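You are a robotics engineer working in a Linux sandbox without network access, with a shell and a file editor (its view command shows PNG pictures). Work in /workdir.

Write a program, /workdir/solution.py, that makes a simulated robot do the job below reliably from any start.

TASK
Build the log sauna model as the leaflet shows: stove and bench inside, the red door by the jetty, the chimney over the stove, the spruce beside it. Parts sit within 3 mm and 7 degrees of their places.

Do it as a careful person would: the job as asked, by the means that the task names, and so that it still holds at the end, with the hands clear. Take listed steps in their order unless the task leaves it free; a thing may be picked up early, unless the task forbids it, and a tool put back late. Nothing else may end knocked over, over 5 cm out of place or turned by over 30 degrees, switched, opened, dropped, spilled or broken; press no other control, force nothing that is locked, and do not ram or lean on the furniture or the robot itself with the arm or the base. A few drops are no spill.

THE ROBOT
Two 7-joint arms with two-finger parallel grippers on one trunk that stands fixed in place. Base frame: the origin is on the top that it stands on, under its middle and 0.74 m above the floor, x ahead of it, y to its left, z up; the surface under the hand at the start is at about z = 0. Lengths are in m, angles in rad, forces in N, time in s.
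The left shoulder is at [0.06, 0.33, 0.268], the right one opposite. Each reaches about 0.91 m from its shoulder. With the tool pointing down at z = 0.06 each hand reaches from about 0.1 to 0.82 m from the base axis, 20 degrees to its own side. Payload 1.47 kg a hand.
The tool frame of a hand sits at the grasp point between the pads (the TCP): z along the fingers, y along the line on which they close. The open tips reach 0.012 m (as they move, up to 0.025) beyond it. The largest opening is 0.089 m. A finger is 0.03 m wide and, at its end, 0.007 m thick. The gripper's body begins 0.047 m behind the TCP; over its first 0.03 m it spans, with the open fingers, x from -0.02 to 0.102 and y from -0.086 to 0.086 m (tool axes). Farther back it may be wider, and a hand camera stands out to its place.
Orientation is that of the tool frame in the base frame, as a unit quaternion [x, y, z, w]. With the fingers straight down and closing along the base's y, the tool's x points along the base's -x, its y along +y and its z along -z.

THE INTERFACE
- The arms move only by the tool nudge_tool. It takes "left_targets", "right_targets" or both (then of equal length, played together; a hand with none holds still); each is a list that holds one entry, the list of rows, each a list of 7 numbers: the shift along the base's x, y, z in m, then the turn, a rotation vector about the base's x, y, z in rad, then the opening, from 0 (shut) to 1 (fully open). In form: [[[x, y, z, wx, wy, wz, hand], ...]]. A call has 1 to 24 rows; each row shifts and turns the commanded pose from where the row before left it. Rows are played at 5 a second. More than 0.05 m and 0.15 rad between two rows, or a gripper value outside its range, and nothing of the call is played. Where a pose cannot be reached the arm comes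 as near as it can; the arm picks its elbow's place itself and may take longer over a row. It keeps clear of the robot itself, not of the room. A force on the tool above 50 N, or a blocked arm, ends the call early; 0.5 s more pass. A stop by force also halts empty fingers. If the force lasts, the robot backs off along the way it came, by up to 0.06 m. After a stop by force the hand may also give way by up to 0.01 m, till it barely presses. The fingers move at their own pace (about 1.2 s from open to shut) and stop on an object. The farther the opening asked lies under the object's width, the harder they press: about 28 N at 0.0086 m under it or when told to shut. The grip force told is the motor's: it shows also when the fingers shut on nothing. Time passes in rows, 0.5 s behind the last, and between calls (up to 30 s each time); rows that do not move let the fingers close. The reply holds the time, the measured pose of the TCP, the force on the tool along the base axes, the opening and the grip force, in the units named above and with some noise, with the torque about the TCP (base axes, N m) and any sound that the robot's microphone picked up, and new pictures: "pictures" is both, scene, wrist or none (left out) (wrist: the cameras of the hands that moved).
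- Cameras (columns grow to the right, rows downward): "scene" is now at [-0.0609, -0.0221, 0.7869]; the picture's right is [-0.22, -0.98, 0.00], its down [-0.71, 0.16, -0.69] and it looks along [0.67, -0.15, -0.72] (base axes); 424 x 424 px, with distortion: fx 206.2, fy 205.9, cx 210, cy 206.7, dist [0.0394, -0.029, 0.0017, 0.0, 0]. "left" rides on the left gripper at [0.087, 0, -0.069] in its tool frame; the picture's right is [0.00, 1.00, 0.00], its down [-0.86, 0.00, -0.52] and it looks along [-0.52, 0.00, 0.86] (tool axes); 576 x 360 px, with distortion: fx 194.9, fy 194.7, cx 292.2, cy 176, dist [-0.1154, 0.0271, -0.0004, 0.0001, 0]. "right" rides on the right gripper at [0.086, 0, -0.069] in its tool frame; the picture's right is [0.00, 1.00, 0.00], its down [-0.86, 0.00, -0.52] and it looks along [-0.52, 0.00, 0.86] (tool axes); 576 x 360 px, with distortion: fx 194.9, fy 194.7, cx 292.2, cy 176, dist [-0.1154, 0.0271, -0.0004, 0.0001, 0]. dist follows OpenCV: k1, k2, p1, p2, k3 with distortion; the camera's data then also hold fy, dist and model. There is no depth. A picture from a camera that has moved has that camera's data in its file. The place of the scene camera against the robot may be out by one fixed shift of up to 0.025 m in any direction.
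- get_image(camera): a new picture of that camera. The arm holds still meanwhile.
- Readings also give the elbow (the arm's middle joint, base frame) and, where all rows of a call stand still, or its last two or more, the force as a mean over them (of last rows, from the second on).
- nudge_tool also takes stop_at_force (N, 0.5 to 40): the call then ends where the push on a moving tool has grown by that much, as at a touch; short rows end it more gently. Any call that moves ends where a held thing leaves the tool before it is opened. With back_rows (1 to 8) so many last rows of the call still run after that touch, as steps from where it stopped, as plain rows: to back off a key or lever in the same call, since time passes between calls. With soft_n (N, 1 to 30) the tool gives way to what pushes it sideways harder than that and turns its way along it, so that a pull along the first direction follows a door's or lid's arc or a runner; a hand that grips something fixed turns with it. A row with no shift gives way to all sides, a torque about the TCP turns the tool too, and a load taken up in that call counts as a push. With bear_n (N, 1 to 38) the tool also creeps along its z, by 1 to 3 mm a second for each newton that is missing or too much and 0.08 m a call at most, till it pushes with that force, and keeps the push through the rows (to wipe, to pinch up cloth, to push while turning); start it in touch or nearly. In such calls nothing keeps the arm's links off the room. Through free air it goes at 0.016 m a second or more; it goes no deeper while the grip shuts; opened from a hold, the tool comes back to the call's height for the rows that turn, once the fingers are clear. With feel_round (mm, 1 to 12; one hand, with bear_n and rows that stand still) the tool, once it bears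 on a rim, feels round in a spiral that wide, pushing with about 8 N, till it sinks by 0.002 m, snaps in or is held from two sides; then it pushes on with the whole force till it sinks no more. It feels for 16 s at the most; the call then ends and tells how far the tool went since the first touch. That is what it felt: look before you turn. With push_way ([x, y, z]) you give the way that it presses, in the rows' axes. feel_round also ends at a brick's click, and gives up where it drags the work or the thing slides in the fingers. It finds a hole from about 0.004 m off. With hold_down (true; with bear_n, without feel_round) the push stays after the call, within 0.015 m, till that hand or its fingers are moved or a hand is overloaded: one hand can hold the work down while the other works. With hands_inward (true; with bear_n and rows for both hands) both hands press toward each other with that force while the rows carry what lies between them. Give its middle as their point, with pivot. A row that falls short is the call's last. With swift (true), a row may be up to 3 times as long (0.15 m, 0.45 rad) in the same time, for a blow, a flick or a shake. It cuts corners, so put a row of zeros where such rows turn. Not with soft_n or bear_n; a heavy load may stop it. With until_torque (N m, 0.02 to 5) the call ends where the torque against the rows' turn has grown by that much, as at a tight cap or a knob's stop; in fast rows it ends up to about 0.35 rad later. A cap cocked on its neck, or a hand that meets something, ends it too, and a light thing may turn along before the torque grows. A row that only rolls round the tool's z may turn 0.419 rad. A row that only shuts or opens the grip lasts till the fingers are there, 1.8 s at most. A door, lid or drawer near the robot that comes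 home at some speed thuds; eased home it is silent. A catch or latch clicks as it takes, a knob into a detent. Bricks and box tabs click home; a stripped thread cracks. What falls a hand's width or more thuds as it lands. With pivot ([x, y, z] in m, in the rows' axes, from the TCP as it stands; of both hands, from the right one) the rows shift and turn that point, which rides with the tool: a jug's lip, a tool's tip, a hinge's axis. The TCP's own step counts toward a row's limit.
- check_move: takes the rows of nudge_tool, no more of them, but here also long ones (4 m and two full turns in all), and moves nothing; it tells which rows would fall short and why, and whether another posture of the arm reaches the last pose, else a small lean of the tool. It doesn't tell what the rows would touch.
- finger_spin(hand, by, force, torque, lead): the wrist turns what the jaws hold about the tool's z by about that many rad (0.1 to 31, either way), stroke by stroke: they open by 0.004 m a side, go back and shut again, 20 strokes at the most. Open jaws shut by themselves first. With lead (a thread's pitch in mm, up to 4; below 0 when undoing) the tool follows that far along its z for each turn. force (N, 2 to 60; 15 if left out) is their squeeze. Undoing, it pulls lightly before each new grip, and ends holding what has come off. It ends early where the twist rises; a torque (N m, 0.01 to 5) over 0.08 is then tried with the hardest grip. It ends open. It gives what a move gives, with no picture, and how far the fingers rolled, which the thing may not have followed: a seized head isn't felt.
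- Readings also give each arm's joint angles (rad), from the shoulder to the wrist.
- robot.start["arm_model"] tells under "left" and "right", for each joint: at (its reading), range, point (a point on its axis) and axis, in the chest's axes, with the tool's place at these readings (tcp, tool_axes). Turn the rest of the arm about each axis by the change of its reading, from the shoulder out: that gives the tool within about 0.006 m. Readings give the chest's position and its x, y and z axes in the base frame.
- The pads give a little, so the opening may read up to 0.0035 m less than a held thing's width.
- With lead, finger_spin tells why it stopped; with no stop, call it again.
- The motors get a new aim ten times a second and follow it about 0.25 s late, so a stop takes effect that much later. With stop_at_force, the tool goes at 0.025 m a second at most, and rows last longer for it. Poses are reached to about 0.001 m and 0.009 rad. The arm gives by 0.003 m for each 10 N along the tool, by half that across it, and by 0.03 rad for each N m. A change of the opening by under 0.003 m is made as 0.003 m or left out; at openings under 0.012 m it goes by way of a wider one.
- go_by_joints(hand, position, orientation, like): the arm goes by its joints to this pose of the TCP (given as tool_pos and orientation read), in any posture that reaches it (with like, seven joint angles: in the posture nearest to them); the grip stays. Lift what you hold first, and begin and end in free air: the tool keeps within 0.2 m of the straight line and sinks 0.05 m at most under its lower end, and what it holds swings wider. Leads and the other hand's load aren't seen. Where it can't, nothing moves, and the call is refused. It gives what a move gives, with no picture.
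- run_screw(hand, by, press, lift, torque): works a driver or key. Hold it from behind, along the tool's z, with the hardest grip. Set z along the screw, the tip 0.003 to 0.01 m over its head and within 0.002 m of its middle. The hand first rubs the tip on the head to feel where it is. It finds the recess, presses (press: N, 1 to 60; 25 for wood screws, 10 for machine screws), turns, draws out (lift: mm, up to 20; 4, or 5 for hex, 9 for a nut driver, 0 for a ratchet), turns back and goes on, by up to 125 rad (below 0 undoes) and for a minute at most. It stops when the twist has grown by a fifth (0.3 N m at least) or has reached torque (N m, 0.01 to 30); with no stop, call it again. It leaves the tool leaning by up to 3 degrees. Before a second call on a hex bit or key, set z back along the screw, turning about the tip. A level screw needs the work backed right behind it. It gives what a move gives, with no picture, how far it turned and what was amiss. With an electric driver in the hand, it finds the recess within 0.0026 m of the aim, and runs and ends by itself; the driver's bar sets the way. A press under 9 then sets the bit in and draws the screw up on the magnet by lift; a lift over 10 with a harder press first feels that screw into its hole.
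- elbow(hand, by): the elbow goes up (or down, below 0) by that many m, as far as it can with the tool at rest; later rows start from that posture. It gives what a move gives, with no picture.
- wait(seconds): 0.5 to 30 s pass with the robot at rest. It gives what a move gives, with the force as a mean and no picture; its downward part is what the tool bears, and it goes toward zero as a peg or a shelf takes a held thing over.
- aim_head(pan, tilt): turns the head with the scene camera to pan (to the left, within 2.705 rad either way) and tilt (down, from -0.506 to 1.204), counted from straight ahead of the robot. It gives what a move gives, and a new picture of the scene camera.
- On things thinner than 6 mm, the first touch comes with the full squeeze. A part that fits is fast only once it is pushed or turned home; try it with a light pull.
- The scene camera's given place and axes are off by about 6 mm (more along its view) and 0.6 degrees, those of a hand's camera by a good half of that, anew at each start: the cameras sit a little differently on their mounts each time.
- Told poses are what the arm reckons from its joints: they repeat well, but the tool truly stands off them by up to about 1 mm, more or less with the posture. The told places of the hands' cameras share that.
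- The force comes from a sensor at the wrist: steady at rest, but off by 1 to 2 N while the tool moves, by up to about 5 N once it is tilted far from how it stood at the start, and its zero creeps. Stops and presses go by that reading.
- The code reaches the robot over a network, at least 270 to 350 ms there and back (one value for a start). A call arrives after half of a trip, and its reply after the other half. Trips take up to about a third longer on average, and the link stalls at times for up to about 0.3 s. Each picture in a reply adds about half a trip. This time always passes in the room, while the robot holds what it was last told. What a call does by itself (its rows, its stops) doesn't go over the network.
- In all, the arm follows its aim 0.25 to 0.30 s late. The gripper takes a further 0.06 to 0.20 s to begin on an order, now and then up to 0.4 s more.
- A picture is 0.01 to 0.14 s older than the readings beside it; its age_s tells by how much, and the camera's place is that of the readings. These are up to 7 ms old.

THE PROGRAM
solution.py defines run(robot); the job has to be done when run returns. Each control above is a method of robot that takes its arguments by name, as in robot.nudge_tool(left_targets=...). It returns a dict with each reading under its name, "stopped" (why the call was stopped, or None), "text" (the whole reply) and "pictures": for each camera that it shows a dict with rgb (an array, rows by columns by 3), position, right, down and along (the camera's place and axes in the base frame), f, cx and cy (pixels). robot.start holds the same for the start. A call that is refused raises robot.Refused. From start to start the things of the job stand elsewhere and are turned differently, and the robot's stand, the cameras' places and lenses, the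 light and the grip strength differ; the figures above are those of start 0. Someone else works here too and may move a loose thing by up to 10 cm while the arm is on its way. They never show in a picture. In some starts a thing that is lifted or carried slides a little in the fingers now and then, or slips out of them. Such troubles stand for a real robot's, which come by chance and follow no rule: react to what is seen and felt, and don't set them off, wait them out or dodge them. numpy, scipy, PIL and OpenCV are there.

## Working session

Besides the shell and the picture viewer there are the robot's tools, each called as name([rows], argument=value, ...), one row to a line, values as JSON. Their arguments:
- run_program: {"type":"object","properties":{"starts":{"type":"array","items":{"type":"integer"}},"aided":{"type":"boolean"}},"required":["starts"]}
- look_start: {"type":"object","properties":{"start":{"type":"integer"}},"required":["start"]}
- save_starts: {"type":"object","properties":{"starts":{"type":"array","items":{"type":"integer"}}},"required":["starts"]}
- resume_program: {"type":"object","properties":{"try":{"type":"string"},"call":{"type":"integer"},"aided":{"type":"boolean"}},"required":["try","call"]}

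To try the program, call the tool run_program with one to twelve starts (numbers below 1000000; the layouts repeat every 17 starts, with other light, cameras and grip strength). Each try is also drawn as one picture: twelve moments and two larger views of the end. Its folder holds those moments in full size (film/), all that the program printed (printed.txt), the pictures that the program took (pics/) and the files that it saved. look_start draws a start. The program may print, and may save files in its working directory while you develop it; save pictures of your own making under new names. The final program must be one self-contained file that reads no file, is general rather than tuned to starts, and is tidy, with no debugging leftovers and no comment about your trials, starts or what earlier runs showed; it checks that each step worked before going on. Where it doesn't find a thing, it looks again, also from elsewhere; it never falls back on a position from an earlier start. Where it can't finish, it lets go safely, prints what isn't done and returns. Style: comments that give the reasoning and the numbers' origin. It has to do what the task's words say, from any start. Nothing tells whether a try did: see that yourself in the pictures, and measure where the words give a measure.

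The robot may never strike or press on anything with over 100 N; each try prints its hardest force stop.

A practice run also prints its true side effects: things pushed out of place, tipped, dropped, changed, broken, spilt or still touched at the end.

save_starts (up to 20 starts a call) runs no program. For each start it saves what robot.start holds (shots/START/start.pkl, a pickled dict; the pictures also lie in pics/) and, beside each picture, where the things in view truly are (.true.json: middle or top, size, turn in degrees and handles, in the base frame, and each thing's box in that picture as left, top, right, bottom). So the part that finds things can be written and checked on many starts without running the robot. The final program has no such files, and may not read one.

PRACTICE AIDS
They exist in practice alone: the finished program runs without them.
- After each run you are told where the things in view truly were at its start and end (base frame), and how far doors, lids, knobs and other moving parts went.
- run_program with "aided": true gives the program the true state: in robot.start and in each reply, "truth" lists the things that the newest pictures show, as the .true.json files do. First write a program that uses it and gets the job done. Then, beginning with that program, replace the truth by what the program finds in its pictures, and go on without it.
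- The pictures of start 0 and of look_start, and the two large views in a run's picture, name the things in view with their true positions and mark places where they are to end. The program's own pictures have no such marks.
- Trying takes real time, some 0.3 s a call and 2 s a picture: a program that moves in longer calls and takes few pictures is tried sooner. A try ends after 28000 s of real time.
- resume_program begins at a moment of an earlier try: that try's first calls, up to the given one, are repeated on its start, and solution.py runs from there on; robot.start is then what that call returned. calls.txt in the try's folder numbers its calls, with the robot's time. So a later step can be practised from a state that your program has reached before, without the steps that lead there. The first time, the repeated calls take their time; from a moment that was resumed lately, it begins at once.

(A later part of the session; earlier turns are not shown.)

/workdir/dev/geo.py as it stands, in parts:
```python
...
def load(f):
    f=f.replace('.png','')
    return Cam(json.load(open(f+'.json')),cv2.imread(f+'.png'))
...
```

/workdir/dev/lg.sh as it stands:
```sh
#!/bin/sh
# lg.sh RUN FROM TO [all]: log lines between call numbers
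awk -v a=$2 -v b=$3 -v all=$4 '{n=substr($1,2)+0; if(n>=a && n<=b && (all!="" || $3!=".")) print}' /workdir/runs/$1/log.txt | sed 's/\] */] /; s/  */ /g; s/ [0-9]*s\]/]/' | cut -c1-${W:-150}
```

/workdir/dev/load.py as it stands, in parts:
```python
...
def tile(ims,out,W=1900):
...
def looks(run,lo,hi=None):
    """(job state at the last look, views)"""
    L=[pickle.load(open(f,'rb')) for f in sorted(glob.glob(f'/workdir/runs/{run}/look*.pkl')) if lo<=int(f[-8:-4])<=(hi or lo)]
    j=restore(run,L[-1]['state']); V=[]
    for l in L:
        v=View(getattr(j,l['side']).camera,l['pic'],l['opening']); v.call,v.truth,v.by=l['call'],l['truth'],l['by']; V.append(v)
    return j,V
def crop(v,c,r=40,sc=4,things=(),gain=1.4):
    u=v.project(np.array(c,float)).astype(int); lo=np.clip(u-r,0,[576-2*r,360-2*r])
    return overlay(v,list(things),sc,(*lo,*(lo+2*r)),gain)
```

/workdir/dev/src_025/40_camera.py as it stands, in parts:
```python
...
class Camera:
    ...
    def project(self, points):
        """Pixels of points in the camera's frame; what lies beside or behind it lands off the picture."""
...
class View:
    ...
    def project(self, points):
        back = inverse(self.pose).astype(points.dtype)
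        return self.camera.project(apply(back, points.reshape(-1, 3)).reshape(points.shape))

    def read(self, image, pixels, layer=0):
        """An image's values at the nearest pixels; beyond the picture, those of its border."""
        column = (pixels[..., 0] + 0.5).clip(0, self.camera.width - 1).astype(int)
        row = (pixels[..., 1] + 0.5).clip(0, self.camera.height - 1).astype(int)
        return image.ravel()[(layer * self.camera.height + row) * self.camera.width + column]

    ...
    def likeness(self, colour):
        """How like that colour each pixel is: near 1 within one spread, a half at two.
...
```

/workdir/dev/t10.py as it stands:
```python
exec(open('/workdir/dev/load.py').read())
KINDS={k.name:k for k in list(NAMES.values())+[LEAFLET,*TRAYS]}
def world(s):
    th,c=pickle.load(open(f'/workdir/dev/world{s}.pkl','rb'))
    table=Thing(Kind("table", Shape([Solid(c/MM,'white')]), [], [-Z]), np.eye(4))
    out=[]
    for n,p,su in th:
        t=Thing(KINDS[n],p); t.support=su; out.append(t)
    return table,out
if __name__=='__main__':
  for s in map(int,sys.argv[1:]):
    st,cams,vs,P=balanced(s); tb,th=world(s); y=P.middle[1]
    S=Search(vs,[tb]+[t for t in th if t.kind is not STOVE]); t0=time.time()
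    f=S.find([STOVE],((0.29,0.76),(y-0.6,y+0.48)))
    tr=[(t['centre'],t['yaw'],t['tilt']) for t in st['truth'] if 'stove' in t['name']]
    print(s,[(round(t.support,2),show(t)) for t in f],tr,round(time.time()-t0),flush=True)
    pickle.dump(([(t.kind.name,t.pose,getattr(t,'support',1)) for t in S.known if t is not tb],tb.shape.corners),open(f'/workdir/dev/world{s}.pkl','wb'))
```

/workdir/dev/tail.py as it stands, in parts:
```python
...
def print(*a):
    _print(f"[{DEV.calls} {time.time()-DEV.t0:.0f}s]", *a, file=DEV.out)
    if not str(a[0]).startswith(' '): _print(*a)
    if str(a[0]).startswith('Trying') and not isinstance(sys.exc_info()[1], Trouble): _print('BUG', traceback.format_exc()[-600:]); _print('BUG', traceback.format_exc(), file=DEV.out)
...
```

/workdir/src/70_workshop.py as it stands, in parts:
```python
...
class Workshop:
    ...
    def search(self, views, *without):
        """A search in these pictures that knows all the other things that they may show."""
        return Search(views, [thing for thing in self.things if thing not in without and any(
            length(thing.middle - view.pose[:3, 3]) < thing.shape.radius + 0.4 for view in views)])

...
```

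run_program(starts=[51,52,54,55,57,67], aided=true)

```text
start 51: the program ran to its end; ended at 3476 s after 1293 calls; force stops 0; side effects: sauna chimney on the floor; picture: runs/027_start51/film.png
truly, at the start (base frame, m): sauna plinth middle [0.486, -0.16, 0.015], turned 87.0 degrees; model stove middle [0.671, -0.539, 0.027], turned -178.0 degrees; model sauna bench middle [0.621, -0.489, 0.025], turned 103.0 degrees; door log middle [0.67, 0.085, 0.019], turned 90.0 degrees; long log middle [0.626, 0.085, 0.019], turned 90.0 degrees; short log middle [0.648, -0.331, 0.019], turned -83.0 degrees; short log middle [0.601, -0.376, 0.019], turned 91.0 degrees; door log middle [0.582, 0.085, 0.019], turned 90.0 degrees; long log middle [0.538, 0.085, 0.019], turned 90.0 degrees; short log middle [0.555, -0.377, 0.019], turned 91.0 degrees; short log middle [0.509, -0.378, 0.019], turned 91.0 degrees; door log middle [0.494, 0.085, 0.019], turned 90.0 degrees; long log middle [0.45, 0.085, 0.019], turned 90.0 degrees; model gable middle [0.463, -0.379, 0.03], turned 91.0 degrees; model gable middle [0.417, -0.38, 0.03], turned 91.0 degrees; model roof middle [0.39, -0.57, 0.035], turned 88.0 degrees
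truly, at the end (base frame, m): sauna plinth middle [0.486, -0.16, 0.015], turned 87.0 degrees; door log middle [0.509, -0.183, 0.071], turned 87.0 degrees; long log middle [0.425, -0.178, 0.031], turned -93.0 degrees; short log middle [0.464, -0.242, 0.061], turned -3.0 degrees; short log middle [0.471, -0.119, 0.041], turned -3.0 degrees; door log middle [0.509, -0.183, 0.031], turned -93.0 degrees; long log middle [0.426, -0.178, 0.051], turned 87.0 degrees; short log middle [0.464, -0.242, 0.041], turned 176.0 degrees; door log middle [0.51, -0.183, 0.051], turned 87.0 degrees; long log middle [0.425, -0.178, 0.071], turned 87.0 degrees; model gable middle [0.464, -0.242, 0.092], turned -4.0 degrees; model roof middle [0.467, -0.18, 0.101], turned 87.0 degrees; model spruce middle [0.369, 0.255, 0.012], turned 30.0 degrees; gable board middle [0.531, -0.467, 0.005], turned 91.0 degrees; junior t-shirt middle [0.31, 0.561, 0.039], its own corners (two of the hem, then the upper outer ends) [[0.315, 0.642, 0.006], [0.333, 0.566, 0.005], [0.212, 0.545, 0.005], [0.383, 0.622, 0.007]], the middle of its top edge [0.257, 0.469, 0.006], 17% lying open; shirt tub middle [0.3, 0.57, 0.045], turned 180.0 degrees
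DROP 2 door log [-18.  11.   0.] 122
Trying again, since the door log has slipped out of the fingers.
Trying again, since the door log has slipped out of the fingers.
Trying again, since the door log has slipped out of the fingers.
Trying again, since seen closely, the door log needs another plan.
Trying again, since the door log has slipped out of the fingers.
DROP 6 door log [-30.  45.   0.] 119
Trying again, since the door log has slipped out of the fingers.
DROP 10 door log [ 36. -32.   0.] 131
Trying again, since the door log has slipped out of the fingers.
DROP 15 chimney [ -8. -18.   0.] 214
Trying again, since the chimney has slipped out of the fingers.
Trying again, since no chimney is to be seen.
Trying again, since no chimney is to be seen.
Trying again, since no chimney is to be seen.
Trying again, since the chimney did not show where it had been seen.
^^^^
  File "solution.py", line 1736, in follow
    stopped = self.call("go_by_joints", hand=self.side, position=tool[:3, 3].tolist(), like=joints.tolist(),
              ~~~~~~~~~^^^^^^^^^^^^^^^^^^^^^^^^^^^^^^^^^^^^^^^^^^^^^^^^^^^^^^^^^^^^^^^^^^^^^^^^^^^^^^^^^^^^^
                        orientation=Rotation.from_matrix(tool[:3, :3]).as_quat().tolist())["stopped"]
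                        ^^^^^^^^^^^^^^^^^^^^^^^^^^^^^^^^^^^^^^^^^^^^^^^^^^^^^^^^^^^^^^^^^^
  File "solution.py", line 1596, in call
    self.read(reply)
    ~~~~~~~~~^^^^^^^
  File "solution.py", line 2503, in _readw
    if time.time() - DEV.t0 > LIMIT: raise _Over
                                     ^^^^^^^^^^^
<run_path>._Over

end: built 15 4214s cpu 968s rss 1108

start 52: the program ran to its end; ended at 1589 s after 557 calls; force stops 0; side effects: none; picture: runs/027_start52/film.png
truly, at the start (base frame, m): sauna plinth middle [0.568, -0.457, 0.015], turned -19.0 degrees; model stove middle [0.604, -0.909, 0.027], turned -91.0 degrees; model sauna bench middle [0.696, -0.84, 0.022], turned 65.0 degrees; door log middle [0.67, -0.215, 0.019], turned 90.0 degrees; long log middle [0.626, -0.215, 0.019], turned 90.0 degrees; short log middle [0.678, -0.718, 0.019], turned -53.0 degrees; short log middle [0.607, -0.676, 0.019], turned 90.0 degrees; door log middle [0.582, -0.215, 0.019], turned 90.0 degrees; long log middle [0.538, -0.215, 0.019], turned 90.0 degrees; short log middle [0.561, -0.676, 0.019], turned 90.0 degrees; short log middle [0.515, -0.676, 0.019], turned 90.0 degrees; door log middle [0.494, -0.215, 0.019], turned 90.0 degrees; long log middle [0.45, -0.215, 0.019], turned 90.0 degrees; model gable middle [0.469, -0.676, 0.03], turned 90.0 degrees; model gable middle [0.423, -0.676, 0.03], turned 90.0 degrees; model roof middle [0.475, -0.924, 0.035], turned 166.0 degrees
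truly, at the end (base frame, m): sauna plinth middle [0.568, -0.457, 0.015], turned -19.0 degrees; model stove middle [0.556, -0.457, 0.032], turned 9.0 degrees; model sauna bench middle [0.696, -0.84, 0.022], turned 65.0 degrees; door log middle [0.67, -0.215, 0.019], turned 90.0 degrees; long log middle [0.626, -0.215, 0.019], turned 90.0 degrees; short log middle [0.678, -0.718, 0.019], turned -53.0 degrees; short log middle [0.607, -0.676, 0.019], turned 90.0 degrees; door log middle [0.582, -0.215, 0.019], turned 90.0 degrees; long log middle [0.538, -0.215, 0.019], turned 90.0 degrees; short log middle [0.561, -0.676, 0.019], turned 90.0 degrees; short log middle [0.515, -0.676, 0.019], turned 90.0 degrees; door log middle [0.494, -0.215, 0.019], turned 90.0 degrees; long log middle [0.45, -0.215, 0.019], turned 90.0 degrees; model gable middle [0.469, -0.676, 0.03], turned 90.0 degrees; model gable middle [0.423, -0.676, 0.03], turned 90.0 degrees; model roof middle [0.475, -0.924, 0.035], turned 166.0 degrees
Trying again, since the stove did not show where it had been seen.
DROP 0 stove [ -4. -21.   0.] 133
Trying again, since the stove has slipped out of the fingers.
Trying again, since no stove is to be seen.
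Trying again, since no stove is to be seen.
Trying again, since no stove is to be seen.
Trying again, since no stove is to be seen.
Not in place: stove, bench, door log, long log, short log, short log, door log, long log, short log, short log, door log, long log, gable, gable, roof, chimney, spruce
end: built 0 2063s cpu 548s rss 576

start 54: the program ran to its end; ended at 3009 s after 839 calls; force stops 0; side effects: none; picture: runs/027_start54/film.png
truly, at the start (base frame, m): sauna plinth middle [0.536, -0.151, 0.015], turned 3.0 degrees; model stove middle [0.73, -0.578, 0.011], turned -168.0 degrees; model sauna bench middle [0.644, -0.525, 0.025], turned 91.0 degrees; door log middle [0.657, 0.088, 0.019], turned 94.0 degrees; long log middle [0.613, 0.085, 0.019], turned 94.0 degrees; short log middle [0.675, -0.434, 0.019], turned 109.0 degrees; short log middle [0.61, -0.377, 0.019], turned 91.0 degrees; door log middle [0.569, 0.082, 0.019], turned 94.0 degrees; long log middle [0.525, 0.078, 0.019], turned 94.0 degrees; short log middle [0.564, -0.377, 0.019], turned 91.0 degrees; short log middle [0.518, -0.377, 0.019], turned 91.0 degrees; door log middle [0.481, 0.075, 0.019], turned 94.0 degrees; long log middle [0.437, 0.072, 0.019], turned 94.0 degrees; model gable middle [0.472, -0.378, 0.03], turned 91.0 degrees; model gable middle [0.426, -0.378, 0.03], turned 91.0 degrees; model roof middle [0.432, -0.61, 0.035], turned -175.0 degrees
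truly, at the end (base frame, m): sauna plinth middle [0.536, -0.151, 0.015], turned 3.0 degrees; long log middle [0.511, -0.092, 0.051], turned 4.0 degrees; short log middle [0.576, -0.13, 0.041], turned 94.0 degrees; short log middle [0.452, -0.139, 0.041], turned 93.0 degrees; door log middle [0.517, -0.176, 0.051], turned 4.0 degrees; long log middle [0.511, -0.092, 0.071], turned 4.0 degrees; short log middle [0.452, -0.138, 0.061], turned 93.0 degrees; short log middle [0.576, -0.13, 0.061], turned 93.0 degrees; door log middle [0.516, -0.177, 0.031], turned -177.0 degrees; long log middle [0.511, -0.093, 0.031], turned -177.0 degrees; model roof middle [0.514, -0.134, 0.101], turned 4.0 degrees; model chimney middle [0.405, -0.008, 0.03], turned -178.0 degrees; model spruce middle [0.369, 0.109, 0.043], turned 127.0 degrees; junior t-shirt middle [0.31, 0.561, 0.039], its own corners (two of the hem, then the upper outer ends) [[0.315, 0.642, 0.006], [0.333, 0.566, 0.005], [0.212, 0.545, 0.005], [0.383, 0.622, 0.007]], the middle of its top edge [0.257, 0.469, 0.006], 17% lying open; shirt tub middle [0.3, 0.57, 0.045], turned 180.0 degrees
DROP 1 bench [-49.   9.   0.] 136
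Trying again, since the bench has slipped out of the fingers.
DROP 5 short log [18. 18.  0.] 125
Trying again, since the short log has slipped out of the fingers.
Trying again, since the fingers did not get hold of the long log.
DROP 9 short log [ 49. -38.   0.] 118
Trying again, since the short log has slipped out of the fingers.
DROP 14 roof [3. 0. 0.] 182
Trying again, since the roof has slipped out of the fingers.
Trying again, since the plinth is not to be seen.
Trying again, since no roof is to be seen.
Trying again, since no roof is to be seen.
Trying again, since the plinth is not to be seen.
Trying again, since the plinth is not to be seen.
Trying again, since the plinth is not to be seen.
Trying again, since the plinth is not to be seen.
Trying again, since the plinth is not to be seen.
Trying again, since the plinth is not to be seen.
Trying again, since the plinth is not to be seen.
Trying again, since the plinth is not to be seen.
Trying again, since the plinth is not to be seen.
Trying again, since the plinth is not to be seen.
Trying again, since the plinth is not to be seen.
^^^^
  File "solution.py", line 1736, in follow
    stopped = self.call("go_by_joints", hand=self.side, position=tool[:3, 3].tolist(), like=joints.tolist(),
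              ~~~~~~~~~^^^^^^^^^^^^^^^^^^^^^^^^^^^^^^^^^^^^^^^^^^^^^^^^^^^^^^^^^^^^^^^^^^^^^^^^^^^^^^^^^^^^^
                        orientation=Rotation.from_matrix(tool[:3, :3]).as_quat().tolist())["stopped"]
                        ^^^^^^^^^^^^^^^^^^^^^^^^^^^^^^^^^^^^^^^^^^^^^^^^^^^^^^^^^^^^^^^^^^
  File "solution.py", line 1596, in call
    self.read(reply)
    ~~~~~~~~~^^^^^^^
  File "solution.py", line 2503, in _readw
    if time.time() - DEV.t0 > LIMIT: raise _Over
                                     ^^^^^^^^^^^
<run_path>._Over

end: built 14 4232s cpu 1452s rss 957

start 55: the program ran to its end; ended at 1905 s after 824 calls; force stops 0; side effects: none; picture: runs/027_start55/film.png
truly, at the start (base frame, m): sauna plinth middle [0.549, -0.461, 0.015], turned 85.0 degrees; model stove middle [0.667, -0.947, 0.011], turned 179.0 degrees; model sauna bench middle [0.619, -0.793, 0.025], turned 165.0 degrees; door log middle [0.67, -0.215, 0.019], turned 90.0 degrees; long log middle [0.626, -0.215, 0.019], turned 90.0 degrees; short log middle [0.653, -0.676, 0.019], turned 90.0 degrees; short log middle [0.607, -0.676, 0.019], turned 90.0 degrees; door log middle [0.582, -0.215, 0.019], turned 90.0 degrees; long log middle [0.538, -0.215, 0.019], turned 90.0 degrees; short log middle [0.561, -0.676, 0.019], turned 90.0 degrees; short log middle [0.515, -0.676, 0.019], turned 90.0 degrees; door log middle [0.494, -0.215, 0.019], turned 90.0 degrees; long log middle [0.45, -0.215, 0.019], turned 90.0 degrees; model gable middle [0.469, -0.676, 0.03], turned 90.0 degrees; model gable middle [0.409, -0.693, 0.03], turned -63.0 degrees; model roof middle [0.42, -0.897, 0.035], turned 138.0 degrees
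truly, at the end (base frame, m): sauna plinth middle [0.549, -0.461, 0.015], turned 85.0 degrees; door log middle [0.571, -0.485, 0.071], turned -95.0 degrees; long log middle [0.488, -0.477, 0.031], turned 85.0 degrees; short log middle [0.524, -0.542, 0.041], turned -6.0 degrees; short log middle [0.535, -0.419, 0.041], turned -5.0 degrees; door log middle [0.571, -0.485, 0.031], turned -95.0 degrees; long log middle [0.488, -0.478, 0.071], turned 85.0 degrees; short log middle [0.535, -0.419, 0.061], turned 175.0 degrees; short log middle [0.524, -0.543, 0.061], turned 175.0 degrees; door log middle [0.571, -0.485, 0.051], turned 85.0 degrees; long log middle [0.487, -0.477, 0.051], turned 85.0 degrees; model gable middle [0.524, -0.544, 0.092], turned 175.0 degrees; model gable middle [0.535, -0.42, 0.092], turned -5.0 degrees; model roof middle [0.529, -0.481, 0.101], turned 85.0 degrees; model chimney middle [0.532, -0.446, 0.14], turned 175.0 degrees; model spruce middle [0.528, -0.366, 0.047], turned 175.0 degrees
DROP 2 door log [ 50. -48.   0.] 122
Trying again, since the door log has slipped out of the fingers.
DROP 6 door log [-25. -16.   0.] 118
Trying again, since the door log has slipped out of the fingers.
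DROP 10 door log [46. 44.  0.] 125
Trying again, since the door log has slipped out of the fingers.
DROP 15 chimney [-17.  46.   0.] 215
Trying again, since the chimney has slipped out of the fingers.
The sauna is built.
end: built 17 2439s cpu 304s rss 469

start 57: the program ran to its end; ended at 909 s after 310 calls; force stops 0; side effects: none; picture: runs/027_start57/film.png
truly, at the start (base frame, m): sauna plinth middle [0.46, -0.363, 0.015], turned -91.0 degrees; model stove middle [0.668, -0.813, 0.027], turned -113.0 degrees; model sauna bench middle [0.606, -0.781, 0.025], turned 87.0 degrees; door log middle [0.668, -0.116, 0.019], turned 93.0 degrees; long log middle [0.624, -0.118, 0.019], turned 93.0 degrees; short log middle [0.663, -0.541, 0.019], turned 84.0 degrees; short log middle [0.607, -0.576, 0.019], turned 90.0 degrees; door log middle [0.58, -0.12, 0.019], turned 93.0 degrees; long log middle [0.536, -0.122, 0.019], turned 93.0 degrees; short log middle [0.561, -0.576, 0.019], turned 90.0 degrees; short log middle [0.515, -0.576, 0.019], turned 90.0 degrees; door log middle [0.492, -0.124, 0.019], turned 93.0 degrees; long log middle [0.448, -0.126, 0.019], turned 93.0 degrees; model gable middle [0.469, -0.576, 0.03], turned 90.0 degrees; model gable middle [0.406, -0.598, 0.03], turned -56.0 degrees; model roof middle [0.448, -0.782, 0.037], turned 93.0 degrees
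truly, at the end (base frame, m): sauna plinth middle [0.46, -0.363, 0.015], turned -91.0 degrees; model stove middle [0.505, -0.331, 0.032], turned 176.0 degrees; model sauna bench middle [0.606, -0.781, 0.025], turned 87.0 degrees; door log middle [0.668, -0.116, 0.019], turned 93.0 degrees; long log middle [0.624, -0.118, 0.019], turned 93.0 degrees; short log middle [0.663, -0.541, 0.019], turned 84.0 degrees; short log middle [0.607, -0.576, 0.019], turned 90.0 degrees; door log middle [0.58, -0.12, 0.019], turned 93.0 degrees; long log middle [0.536, -0.122, 0.019], turned 93.0 degrees; short log middle [0.561, -0.576, 0.019], turned 90.0 degrees; short log middle [0.515, -0.576, 0.019], turned 90.0 degrees; door log middle [0.492, -0.124, 0.019], turned 93.0 degrees; long log middle [0.448, -0.126, 0.019], turned 93.0 degrees; model gable middle [0.469, -0.576, 0.03], turned 90.0 degrees; model gable middle [0.406, -0.598, 0.03], turned -56.0 degrees; model roof middle [0.448, -0.782, 0.037], turned 93.0 degrees
DROP 0 stove [26. -6.  0.] 137
Trying again, since the stove has slipped out of the fingers.
Trying again, since no stove is to be seen.
Trying again, since no stove is to be seen.
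Trying again, since no stove is to be seen.
Trying again, since no stove is to be seen.
Not in place: stove, bench, door log, long log, short log, short log, door log, long log, short log, short log, door log, long log, gable, gable, roof, chimney, spruce
end: built 0 1320s cpu 376s rss 526

start 67: the program ran to its end; ended at 1378 s after 600 calls; force stops 0; side effects: none; picture: runs/027_start67/film.png
truly, at the start (base frame, m): sauna plinth middle [0.54, -0.454, 0.015], turned 96.0 degrees; model stove middle [0.71, -0.886, 0.018], turned 175.0 degrees; model sauna bench middle [0.617, -0.771, 0.025], turned 67.0 degrees; door log middle [0.67, -0.215, 0.019], turned 90.0 degrees; long log middle [0.626, -0.215, 0.019], turned 90.0 degrees; short log middle [0.695, -0.716, 0.016], turned -61.0 degrees; short log middle [0.607, -0.676, 0.019], turned 90.0 degrees; door log middle [0.582, -0.215, 0.019], turned 90.0 degrees; long log middle [0.538, -0.215, 0.019], turned 90.0 degrees; short log middle [0.561, -0.676, 0.019], turned 90.0 degrees; short log middle [0.515, -0.676, 0.019], turned 90.0 degrees; door log middle [0.494, -0.215, 0.019], turned 90.0 degrees; long log middle [0.45, -0.215, 0.019], turned 90.0 degrees; model gable middle [0.469, -0.676, 0.03], turned 90.0 degrees; model gable middle [0.36, -0.689, 0.009], turned 85.0 degrees; model roof middle [0.391, -0.868, 0.035], turned 160.0 degrees
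truly, at the end (base frame, m): sauna plinth middle [0.54, -0.454, 0.015], turned 96.0 degrees; door log middle [0.567, -0.473, 0.071], turned 96.0 degrees; long log middle [0.483, -0.482, 0.031], turned -84.0 degrees; short log middle [0.518, -0.416, 0.041], turned -174.0 degrees; short log middle [0.531, -0.539, 0.041], turned -174.0 degrees; door log middle [0.566, -0.473, 0.031], turned 96.0 degrees; long log middle [0.484, -0.482, 0.051], turned 96.0 degrees; short log middle [0.532, -0.539, 0.061], turned -174.0 degrees; door log middle [0.567, -0.473, 0.051], turned 96.0 degrees; long log middle [0.483, -0.482, 0.071], turned 96.0 degrees; model gable middle [0.531, -0.539, 0.092], turned -174.0 degrees; model gable middle [0.518, -0.415, 0.092], turned 6.0 degrees; model roof middle [0.525, -0.478, 0.101], turned 96.0 degrees; model chimney middle [0.522, -0.444, 0.14], turned -84.0 degrees; model spruce middle [0.499, -0.365, 0.047], turned -174.0 degrees; sauna leaflet middle [0.23, -0.493, 0.133], turned 87.0 degrees
Trying again, since the bench did not show where it had been seen.
The sauna is built.
end: built 17 1782s cpu 216s rss 861
```

```bash
cd /workdir; for r in 52 57; do n=$(grep DROP runs/027_start$r/log.txt | head -1 | sed 's/^\[\([0-9]*\).*/\1/'); W=130 dev/lg.sh 027_start$r $n $((n+60)) | grep -v " way " | cut -c1-130 | head -14; done; cat src/45_fit.py | sed -n 32,168p
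```

```text
[131] DROP 0 stove [ -4. -21. 0.] 133
[133] Trying again, since the stove has slipped out of the fingers.
[133] == step 0 stove 2
[133] unload right stove True False
[133] find_near stove [ 590. -469. 0.]
[140] sweep; missing 1 ['stove']
[160] sweep; missing 1 ['stove']
[179] note find_missing stove [669, -172, 39] yaw -9 tilt 90 s0.10
[179] examine stove [669, -172, 39] yaw -9 tilt 90 s0.10
[188] confirm False stove [669, -172, 39] yaw -9 tilt 90 s0.05 [0. 0. 0. 0. 0. 0.] 0
[188] find_near stove [ 669. -172. 39.]
[65] DROP 0 stove [26. -6. 0.] 137
[67] Trying again, since the stove has slipped out of the fingers.
[67] == step 0 stove 1
[67] unload right stove True False
[67] find_near stove [ 506. -358. 0.]
[74] sweep; missing 1 ['stove']
[92] sweep; missing 1 ['stove']
[111] note find_missing stove [508, -527, 44] yaw 162 tilt 144 s0.10
[111] examine stove [508, -527, 44] yaw 162 tilt 144 s0.10
[117] confirm False stove [508, -527, 44] yaw 162 tilt 144 s0.02 [0. 0. 0. 0. 0. 0.] 0
[117] find_near stove [ 508. -527. 44.]
[125] plinth 0.95 [-0.2 0. -0. 0. -0. 0. ]
[125] == step 0 stove 1
[125] Trying again, since no stove is to be seen.

def unhidden(view, points, things):
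    """Which of the points (camera frame) are in the picture and behind neither the hand nor these things."""
    seen = view.read(view.open_pixels, view.camera.project(points))
    for thing in things:
        if seen.any():
            back = inverse(thing.seen_from(view))
            seen[seen] = ~thing.shape.hides(apply(back, points[seen]), back[:3, 3])
    return seen


def facing(edges, eye):
    """Which edge points show from the eye (or from a stack of eyes), if nothing stands in front of them."""
    front1, front2 = (eye @ normal.T > (edges.point * normal).sum(1) for normal in (edges.n1, edges.n2))
    return edges.sharp & (front1 | front2) | edges.convex & (front1 != front2)


def visible_edges(view, thing, others):
    """Numbers of the thing's edge points that should show in the picture."""
    edges, place = thing.shape.edges, thing.seen_from(view)
    chosen = np.flatnonzero(facing(edges, inverse(place)[:3, 3]))
    points = apply(place, edges.point[chosen] + 0.15 * MM * edges.outward[chosen])
    return chosen[unhidden(view, points, [thing] + [other for other in others if other is not thing])]


def nearest_edges(view, pixels, normals, reach):
    """How far along each normal the picture has an edge (the strongest near one), and a weight for it."""
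    steps = np.arange(-reach - 1, reach + 1.01, 0.25)
    profile = 0
    for aside in (-1, 0, 1):
        where = pixels[:, None] + steps[:, None] * normals[:, None] + aside * (normals[:, None, ::-1] * [1, -1])
        profile = profile + cv2.remap(view.rgb, where.astype(np.float32), None, cv2.INTER_CUBIC) / 3
    slope, steps = length(profile[:, 6:] - profile[:, :-6]), steps[4:-4]
    before, here, after = slope[:, :-2], slope[:, 1:-1], slope[:, 2:]
    merit = here * ((here >= after) & (here > before)) * np.exp(-(steps / reach) ** 2)
    best = np.arange(len(merit)), merit.argmax(1)
    between = 0.125 * (before - after)[best] / np.minimum((before - 2 * here + after)[best], -1e-6)
    # Grain and noise make slopes of up to about 6 grey levels.
    weight = np.clip((here[best] - 6) / 25, 0, 1) * (merit[best] > 0)
    return steps[best[1]] + np.clip(between, -0.25, 0.25), weight


def refine(doubts, views, others=(), camera=None, reaches=(4, 3, 2, 1.5, 1.5)):
    """Move things till their edges lie on those of the pictures (Gauss-Newton, from wide to narrow).

    doubts maps each thing to how far its present pose may be out (a twist's six standard deviations;
    None holds it fast). With camera, that camera's place on its mount is fitted too.
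    Returns, for each thing, the share of its visible edges that the pictures bear out."""
    things = list(doubts)
    start = [thing.pose for thing in things]
    # The mount is stated to be off by a few mm and tenths of a degree.
    spread = [np.full(6, 1e-7) if d is None else d for d in doubts.values()] + [[5 * MM] * 3 + [0.01] * 3]
    stiffness = 1 / np.concatenate(spread) ** 2
    others = things + [other for other in others if other not in doubts]
    for count, reach in enumerate(reaches):
        if count in (0, len(reaches) - 2):
            pairs = [(k, view, visible_edges(view, thing, others)) for k, thing in enumerate(things) for view in views]
        away = [twist_between(before, thing.pose) for before, thing in zip(start, things)]
        away.append(twist_between(np.eye(4), camera.correction) if camera else np.zeros(6))
        normal, right = np.diag(stiffness), -stiffness * np.concatenate(away)
        agreed, shown = np.zeros(len(things)), np.zeros(len(things))
        for k, view, chosen in pairs:
            if len(chosen) < 5:
                continue
            thing, project = things[k], view.camera.project
            place = thing.seen_from(view)
            points = apply(place, thing.shape.edges.point[chosen])
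            pixels = project(points)
            gradient = (project(points[:, None] + 1e-5 * np.eye(3)) - pixels[:, None]) / 1e-5
            tangents = np.einsum("ni,nij->nj", thing.shape.edges.along[chosen] @ place[:3, :3].T, gradient)
            normals = unit(tangents[:, ::-1] * [1, -1])
            offset, weight = nearest_edges(view, pixels, normals, reach)
            agreed[k] += (np.minimum(3 * weight, 1) * (np.abs(offset) < 1)).sum()
            shown[k] += len(chosen)
            # Points nearer than 2 pixels to each other tell no more than one would.
            weight *= np.minimum(length(tangents) * thing.shape.spacing / 2, 1) / (1 + (3 * offset / reach) ** 2)
            pull = np.einsum("nij,nj->ni", gradient, normals)
            turned = thing.frame(view)[:3, :3]
            jacobian = np.c_[pull @ turned, np.cross(points - place[:3, 3], pull) @ turned,
                             -pull, np.cross(pull, points)]
            jacobian[:, 6:] *= view.camera is camera
            unknowns = np.r_[6 * k:6 * k + 6, -6:0]
            normal[np.ix_(unknowns, unknowns)] += jacobian.T @ (jacobian * weight[:, None])
            right[unknowns] += jacobian.T @ (offset * weight)
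        *steps, mount_step = np.linalg.solve(normal, right).reshape(-1, 6)
        for thing, step in zip(things, steps):
            thing.pose = twisted(thing.pose, step)
        if camera:
            camera.correction = camera.correction @ twisted(np.eye(4), mount_step)
    return dict(zip(things, agreed / np.maximum(shown, 1)))


def best_fit(thing, starts, doubts, views, others=(), handicaps=0.0):
    """Fit a thing from several poses, since an edge is easily taken for its neighbour. The fit that
    is borne out best, less its handicap, is kept; its share of edges borne out is returned."""
    fits, others = [Thing(thing.kind, start, thing.held) for start in starts], [t for t in others if t is not thing]
    agreed = np.array([refine({fit: doubts}, views, others, reaches=(2.5, 2, 1.5, 1.5))[fit] for fit in fits])
    best = np.argmax(agreed - handicaps)
    thing.pose = fits[best].pose
    return agreed[best]


def turn_right_way_round(part, views, others):
    """Turn a lying block end for end if it then accounts for clearly more of the pictures' edges. Their
    number counts here, not their share: a block whose top is taken to face away has few edges to get wrong."""
    middle, merits = pose(part.shape.middle), {}
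    for place in (part.pose, twisted(part.pose @ middle, [0, 0, 0, 0, 0, np.pi]) @ inverse(middle)):
        fit = Thing(part.kind, place)
        starts = shifted(place, np.outer((0, -4 * MM, 4 * MM), place[:3, 2]))
        agreed = best_fit(fit, starts, doubt(1.5, 0.5, 0.5, 3), views, others)
        merits[fit] = (agreed - 0.5) * sum(len(visible_edges(view, fit, others)) for view in views)
    (_, as_it_is), (turned, end_for_end) = merits.items()
    if end_for_end > 1.1 * max(as_it_is, 0) + 3:
        part.pose = turned.pose


def edge_match(thing, places, views):
    """How near the pictures' edges would lie to the thing's own in each of these poses (up to 1)."""
    edges = thing.shape.edges
    some = np.linspace(0, len(edges.point) - 1, 150 if edges.sharp.mean() > 0.5 else 300).astype(int)
    edges = SimpleNamespace(**{name: column[some] for name, column in vars(edges).items()})
    total, count = 0, 1e-9
    for view in views:
        seen = thing.frame(view) @ places
        pixels, onward = (view.camera.project(apply(seen, edges.point + step * edges.along).astype(np.float32))
                          for step in (0, MM))
        shown = facing(edges, inverse(seen)[:, :3, 3]) & view.read(view.open_pixels, pixels)
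        layer = np.rint(np.arctan2(*(onward - pixels).T[::-1]).T * 8 / np.pi).astype(int) % 8
        total, count = total + (view.read(view.edge_nearness, pixels, layer) * shown).sum(1) / 255, count + shown.sum(1)
    return total / count


def doubt(across, up, lean, yaw):
    """Standard deviations of a pose, in mm and degrees."""
    return np.array([across * MM, across * MM, up * MM, lean * DEG, lean * DEG, yaw * DEG])
```

```bash
cd /workdir; cat > dev/t9.py <<'E'
__name__='x'; exec(open('/workdir/dev/t10.py').read())
ims=[]
for run,lo,hi in (('027_start52',134,140),('027_start57',68,74)):
    j,V=looks(run,lo,hi)
    tr=[t for v in V for t in v.truth if 'stove' in t['name']][0]; print({k:tr[k] for k in tr if k in('centre','yaw','tilt')})
    ims+=[crop(v,tr['centre'],45,4,[]) for v in V]
    S=j.search(V)
    for v in V:
        u=v.project(np.array(tr['centre'])).astype(int); lo_=np.clip(u-45,0,[576-90,360-90])
        m=np.dstack([S.free[v]*255.,v.likeness('iron')*255,v.likeness('stone')*255])[lo_[1]:lo_[1]+90,lo_[0]:lo_[0]+90]
        ims.append(cv2.resize(m.astype('u1'),None,fx=4,fy=4,interpolation=cv2.INTER_NEAREST))
tile(ims,'/workdir/v/a.png',1100)
E
OMP_NUM_THREADS=1 python dev/t9.py; sed -n 1,121p src/40_camera.py | grep -n "COLOURS" -A22 | head -60
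```

```text
{'centre': [0.556, -0.457, 0.032], 'yaw': 9.0, 'tilt': 90}
{'centre': [0.505, -0.331, 0.032], 'yaw': 176.0, 'tilt': 90}
7:COLOURS = {
8-    "wood": ((0.27, 0.4, -0.8), (0.08, 0.11, 0.55)), "pale": ((0.14, 0.23, -0.2), (0.05, 0.07, 0.35)),
9-    "brick": ((0.56, 0.2, -1.2), (0.15, 0.12, 0.4)), "red": ((0.5, 0.0, -1.0), (0.15, 0.1, 0.4)),
10-    "grass": ((-0.18, 0.4, -0.7), (0.07, 0.12, 0.4)), "fir": ((-0.28, 0.25, -1.15), (0.1, 0.1, 0.35)),
11-    "water": ((-0.31, -0.17, -0.3), (0.1, 0.07, 0.3)), "slate": ((0.0, -0.04, -1.25), (0.05, 0.05, 0.23)),
12-    "iron": ((0.0, -0.01, -1.35), (0.06, 0.06, 0.28)), "stone": ((0.02, 0.01, -0.28), (0.04, 0.04, 0.16)),
13-    "bark": ((0.3, 0.3, -1.2), (0.2, 0.2, 0.5)), "glass": ((0.1, 0.15, -0.7), (0.2, 0.3, 0.6)),
14-    "white": ((0.01, 0.02, -0.05), (0.04, 0.05, 0.2)),
15-}
16-
17-
18-class Camera:
19-    """A hand camera's lens, and how it truly sits on its mount (found by calibration)."""
20-
21-    def __init__(self, picture):
22-        self.height, self.width = picture["rgb"].shape[:2]
23-        self.focal = np.array([picture["f"], picture["fy"]])
24-        self.centre = np.array([picture["cx"], picture["cy"]])
25-        self.distortion = np.array(picture["dist"], float)
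26-        self.correction = np.eye(4)
27-        self.white = None
28-
29-    def balance(self, view):
--
96:        if colour not in COLOURS:
97-            return 1 - self.likeness("white")
98-        red, green, blue = cv2.split(np.log(cv2.GaussianBlur(self.rgb, (0, 0), 0.6) / self.camera.white + 0.03))
99-        measures = red - green, green - blue, (red + green + blue) / 3
100:        off = sum(((measure - usual) / spread) ** 2 for measure, usual, spread in zip(measures, *COLOURS[colour]))
101-        return 1 / (1 + (off / 4) ** 2)
102-
103-    @functools.cached_property
104-    def edge_nearness(self):
105-        """For eight directions: 255 on the picture's edges that run that way, fading over 4 pixels."""
106-        smooth = cv2.GaussianBlur(np.log(self.rgb + 12), (0, 0), 0.9)
107-        slopes = np.stack([cv2.Sobel(smooth, -1, 1, 0), cv2.Sobel(smooth, -1, 0, 1)], -1)
108-        slope = np.take_along_axis(slopes, length(slopes).argmax(2)[..., None, None], 2)[:, :, 0]
109-        on_edge = cv2.Canny(*cv2.split((100 * slope).astype(np.int16)), 15, 30, L2gradient=True) > 0
110-        maps = []
111-        for angle in np.arange(8) * np.pi / 8:
112-            along = np.abs(unit(slope) @ [np.cos(angle), np.sin(angle)]) < np.sin(20 * DEG)
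113-            away = cv2.distanceTransform(1 - (on_edge & along).astype(np.uint8), cv2.DIST_L2, 3)
114-            maps.append(255 * np.maximum(1 - away / 4, 0))
115-        return np.array(maps, np.uint8)
116-
117-    @property
118-    def open_pixels(self):
119-        return self.camera.past_the_hand(round(self.opening / MM), self.camera.correction.round(4).tobytes())
120-
121-
```

View /workdir/v/a.png

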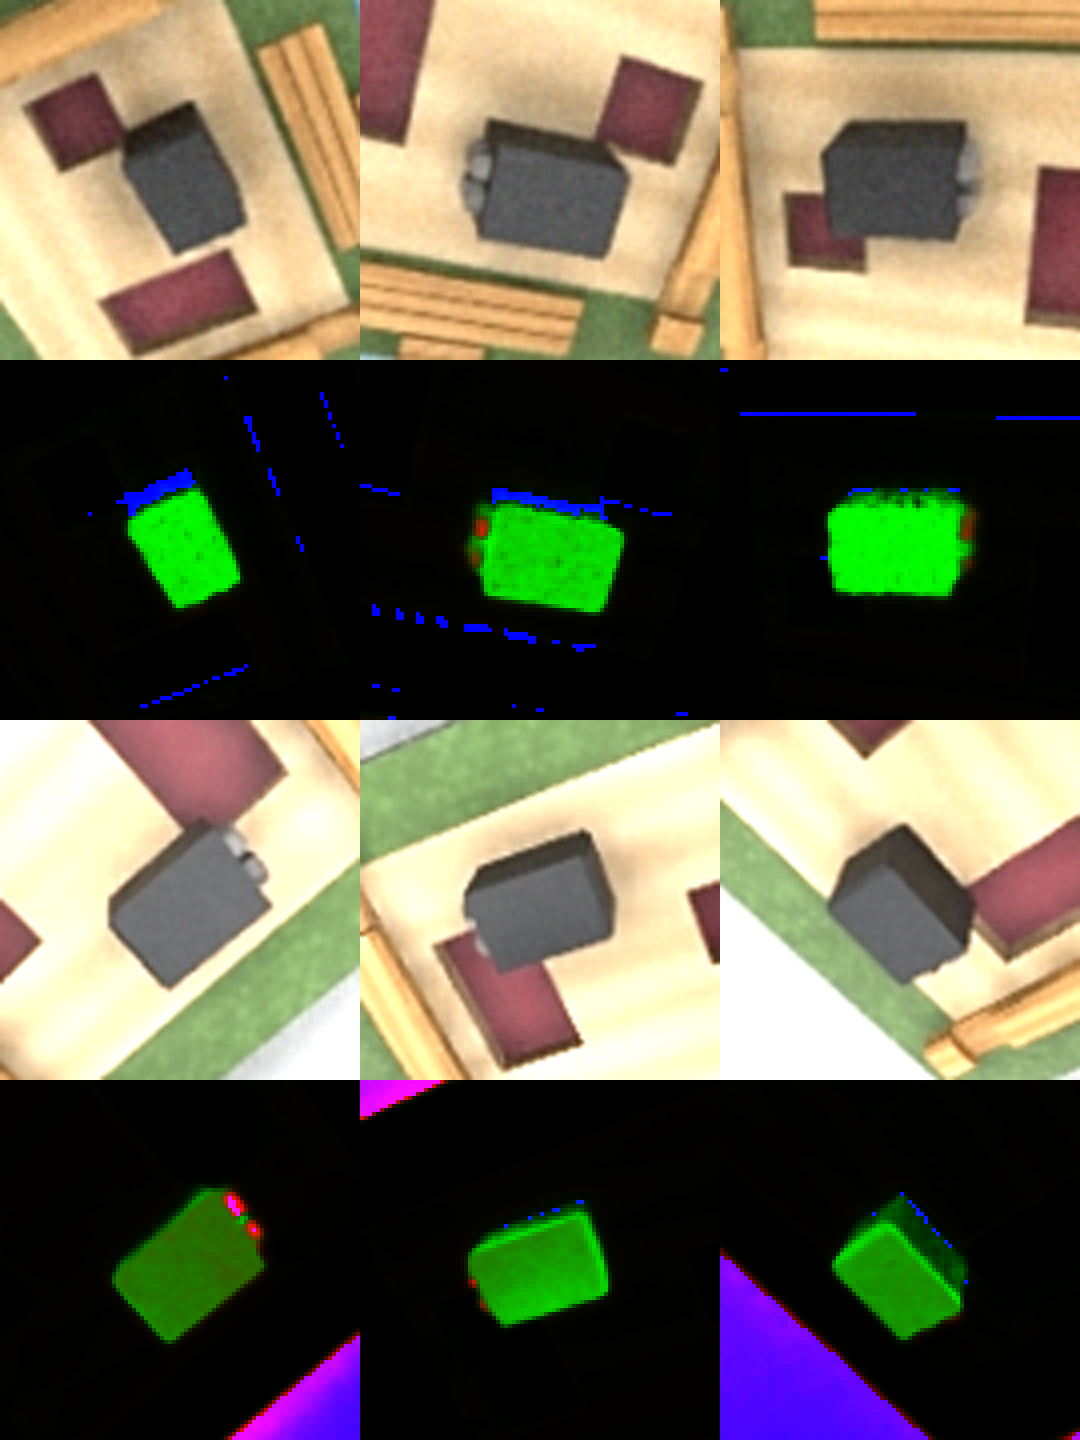

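```bash
cd /workdir; for r in 51 54; do n=$(grep DROP runs/027_start$r/log.txt | tail -1 | sed 's/^\[\([0-9]*\).*/\1/'); W=130 dev/lg.sh 027_start$r $n $((n+130)) | grep -v " way " | cut -c1-130 | head -22; done; cat > dev/t9.py <<'E'
__name__='x'; exec(open('/workdir/dev/t10.py').read())
last=None
for f in sorted(glob.glob('/workdir/runs/027_start51/look*.pkl')):
    l=pickle.load(open(f,'rb'))
    c=[t['centre'] for t in l['truth'] or [] if 'chimney' in t['name']]
    if c and c!=last: print(l['call'],c); last=c
E
python dev/t9.py
```

```text
[852] DROP 15 chimney [ -8. -18. 0.] 214
[854] Trying again, since the chimney has slipped out of the fingers.
[854] == step 15 chimney 1
[854] unload right chimney True False
[854] find_near chimney [ 462. -162. 0.]
[862] note find_near chimney [462, -162, 152] yaw -5 tilt 0 s0.37
[862] examine chimney [462, -162, 152] yaw -5 tilt 0 s0.37
[869] confirm False chimney [462, -162, 152] yaw -5 tilt 0 s0.07 [0. 0. 0. 0. 0. 0.] 0
[869] find_near chimney [ 462. -162. 152.]
[873] sweep; missing 1 ['chimney']
[894] note find_missing chimney [376, -180, 20] yaw -175 tilt 180 s0.28
[894] examine chimney [376, -180, 20] yaw -175 tilt 180 s0.28
[902] confirm False chimney [376, -180, 20] yaw -175 tilt 180 s0.00 [0. 0. 0. 0. 0. 0.] 0
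[902] find_near chimney [ 376. -180. 20.]
[906] sweep; missing 1 ['chimney']
[929] note find_missing chimney [556, -155, 33] yaw -96 tilt 85 s0.12
[929] examine chimney [556, -155, 33] yaw -96 tilt 85 s0.12
[938] confirm False chimney [556, -155, 33] yaw -96 tilt 85 s0.08 [0. 0. 0. 0. 0. 0.] 0
[938] find_near chimney [ 556. -155. 33.]
[948] plinth 0.92 [-0.3 -1. -0. -0. 0. 1.2]
[948] inspect roof 0.86 [-0.2 -0.3 0.2 -3.1 2.8 1.1]
[948] == step 15 chimney 1
[570] DROP 14 roof [3. 0. 0.] 182
[572] Trying again, since the roof has slipped out of the fingers.
[572] == step 14 roof 1
[572] unload right roof True False
[572] find_near roof [ 513. -135. 0.]
[579] sweep; missing 1 ['roof']
[600] sweep; missing 1 ['roof']
[626] plinth 0.5 [ 2.4 0.8 0. -0. -0. -0.9]
[641] Trying again, since the plinth is not to be seen.
[641] == step 14 roof 2
[641] Trying again, since no roof is to be seen.
[641] == step 14 roof 3
[641] sweep; missing 1 ['roof']
[663] sweep; missing 1 ['roof']
[684] Trying again, since no roof is to be seen.
[684] == step 14 roof 4
[698] Trying again, since the plinth is not to be seen.
[698] == step 14 roof 5
```

```bash
cd /workdir; n=$(grep DROP runs/027_start51/log.txt | head -1 | sed 's/^\[\([0-9]*\).*/\1/'); W=150 dev/lg.sh 027_start51 $n $((n+260)) | grep -v " way \|plinth 0\|   load" | cut -c1-150 | head -70
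```

```text
[148] DROP 2 door log [-18. 11. 0.] 122
[150] Trying again, since the door log has slipped out of the fingers.
[150] == step 2 door log 1
[150] unload right door log True False
[150] find_near door log [ 493. -160. 0.]
[157] sweep; missing 1 ['long log']
[178] note find_missing long log [505, -263, 39] yaw 94 tilt 26 s0.18
[178] examine long log [505, -263, 39] yaw 94 tilt 26 s0.18
[185] confirm False long log [505, -263, 39] yaw 94 tilt 26 s0.09 [0. 0. 0. 0. 0. 0.] -0.3
[185] find_near long log [ 505. -263. 39.]
[189] sweep; missing 1 ['long log']
[212] note find_missing long log [506, -261, 39] yaw 93 tilt 0 s0.18
[212] examine long log [506, -261, 39] yaw 93 tilt 0 s0.18
[218] confirm False long log [506, -261, 39] yaw 93 tilt 0 s0.07 [0. 0. 0. 0. 0. 0.] -0.31
[218] find_near long log [ 506. -261. 39.]
[226] inspect stove 0.85 [-0.5 -0.2 -0.3 -2.1 -4.3 5.1]
[226] inspect bench 0.8 [-0.2 -0.1 -0. 0.1 3.1 1.7]
[226] == step 2 door log 1
[226] take left door log [494, 86, 18] yaw 90 tilt 1 s0.63 cost 1.6 final True handover False slant [1, 0] grip [ 0. -0. 23.] w 16
[229] confirm True door log [493, 84, 19] yaw 90 tilt 1 s0.81 [-0.5 -1.1 0.6 0.7 -0.3 -1.6] 0.68
[236] load 0.99 [-0.2 0.2 0.2 2.6 -1.5 5.8] 16.3
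[237] Trying again, since the door log has slipped out of the fingers.
[237] == step 2 door log 2
[237] unload left door log True False
[237] find_near door log [494. 85. 0.]
[247] note find_near door log [494, 86, 19] yaw 89 tilt 0 s0.69
[247] sweep; missing 1 ['long log']
[269] note find_missing long log [470, -233, 47] yaw 17 tilt 67 s0.11
[269] examine long log [470, -233, 47] yaw 17 tilt 67 s0.11
[275] confirm False long log [470, -233, 47] yaw 17 tilt 67 s0.06 [0. 0. 0. 0. 0. 0.] -0.57
[275] find_near long log [ 470. -233. 47.]
[279] sweep; missing 1 ['long log']
[302] note find_missing long log [505, -261, 37] yaw 96 tilt 66 s0.20
[302] examine long log [505, -261, 37] yaw 96 tilt 66 s0.20
[308] confirm False long log [505, -261, 37] yaw 96 tilt 66 s0.11 [0. 0. 0. 0. 0. 0.] -0.33
[308] find_near long log [ 505. -261. 37.]
[315] note find_near door log [495, -166, 39] yaw 96 tilt 64 s0.47
[315] examine door log [495, -166, 39] yaw 96 tilt 64 s0.47
[321] confirm True door log [495, -166, 39] yaw 96 tilt 64 s0.44 [ 0.3 0.6 -0.1 0.9 4.2 -2.8] 0.42
[321] note examine door log [495, -166, 39] yaw 96 tilt 64 s0.45
[325] inspect stove 0.91 [-0.5 0.1 -0.3 2. -6.1 14.4]
[325] inspect bench 0.92 [ -0. -0.6 -0.4 -15.1 0.8 5.4]
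[325] == step 2 door log 2
[325] drag right door log [495, -166, 39] yaw 96 tilt 64 s0.45 0 to door log [495, -166, 39] yaw 96 tilt 64 s0.00
[327] confirm True door log [495, -166, 39] yaw 96 tilt 64 s0.44 [ 0.3 -0.2 0.1 1. 0.5 0.5] 0.58
[333] examine door log [495, -166, 41] yaw 97 tilt 64 s0.44
[340] confirm True door log [495, -166, 38] yaw 97 tilt 64 s0.50 [-0.4 -0.2 -2.6 -4.4 -6.6 3.2] 0.46
[340] note examine door log [495, -166, 38] yaw 97 tilt 65 s0.51
[340] == step 2 door log 2
[340] take left door log [495, -166, 38] yaw 97 tilt 65 s0.51 cost 23.4 final True handover True slant [28, 0] grip [ 48. -23. -0.] w 20
[346] confirm True door log [495, -166, 39] yaw 97 tilt 65 s0.51 [ 0.2 -0. 0.7 -5.6 0. 2.2] 0.48
[352] Trying again, since the door log has slipped out of the fingers.
[352] == step 2 door log 3
[352] unload left door log True False
[352] find_near door log [ 499. -118. 0.]
[360] sweep; missing 1 ['long log']
[383] note find_missing door log [507, -161, 36] yaw 87 tilt 64 s0.47
[383] examine door log [507, -161, 36] yaw 87 tilt 64 s0.47
[392] confirm False door log [507, -161, 36] yaw 87 tilt 64 s0.31 [0. 0. 0. 0. 0. 0.] 0.44
[392] note examine door log [507, -161, 36] yaw 87 tilt 64 s0.31
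[396] inspect stove 0.93 [ -0.2 0.1 -0.4 0.1 -11. 22.2]
[396] inspect bench 0.9 [ 0.2 -0.5 -0.4 -11.5 -0.3 -1.9]
[396] == step 2 door log 3
[396] take left door log [507, -161, 36] yaw 87 tilt 64 s0.31 cost 23.5 final True handover True slant [30, 0] grip [17. 26. -0.] w 20
[402] confirm True door log [508, -162, 35] yaw 87 tilt 116 s0.41 [ 0.3 -1. -0.4 2.3 2.4 -4.5] 0.37
[402] Trying again, since seen closely, the door log needs another plan.
[402] == step 2 door log 4
[402] take right door log [508, -162, 35] yaw 87 tilt 116 s0.41 cost 23.8 final True handover True slant [26, 0] grip [10. 26. -0.] w 20
```

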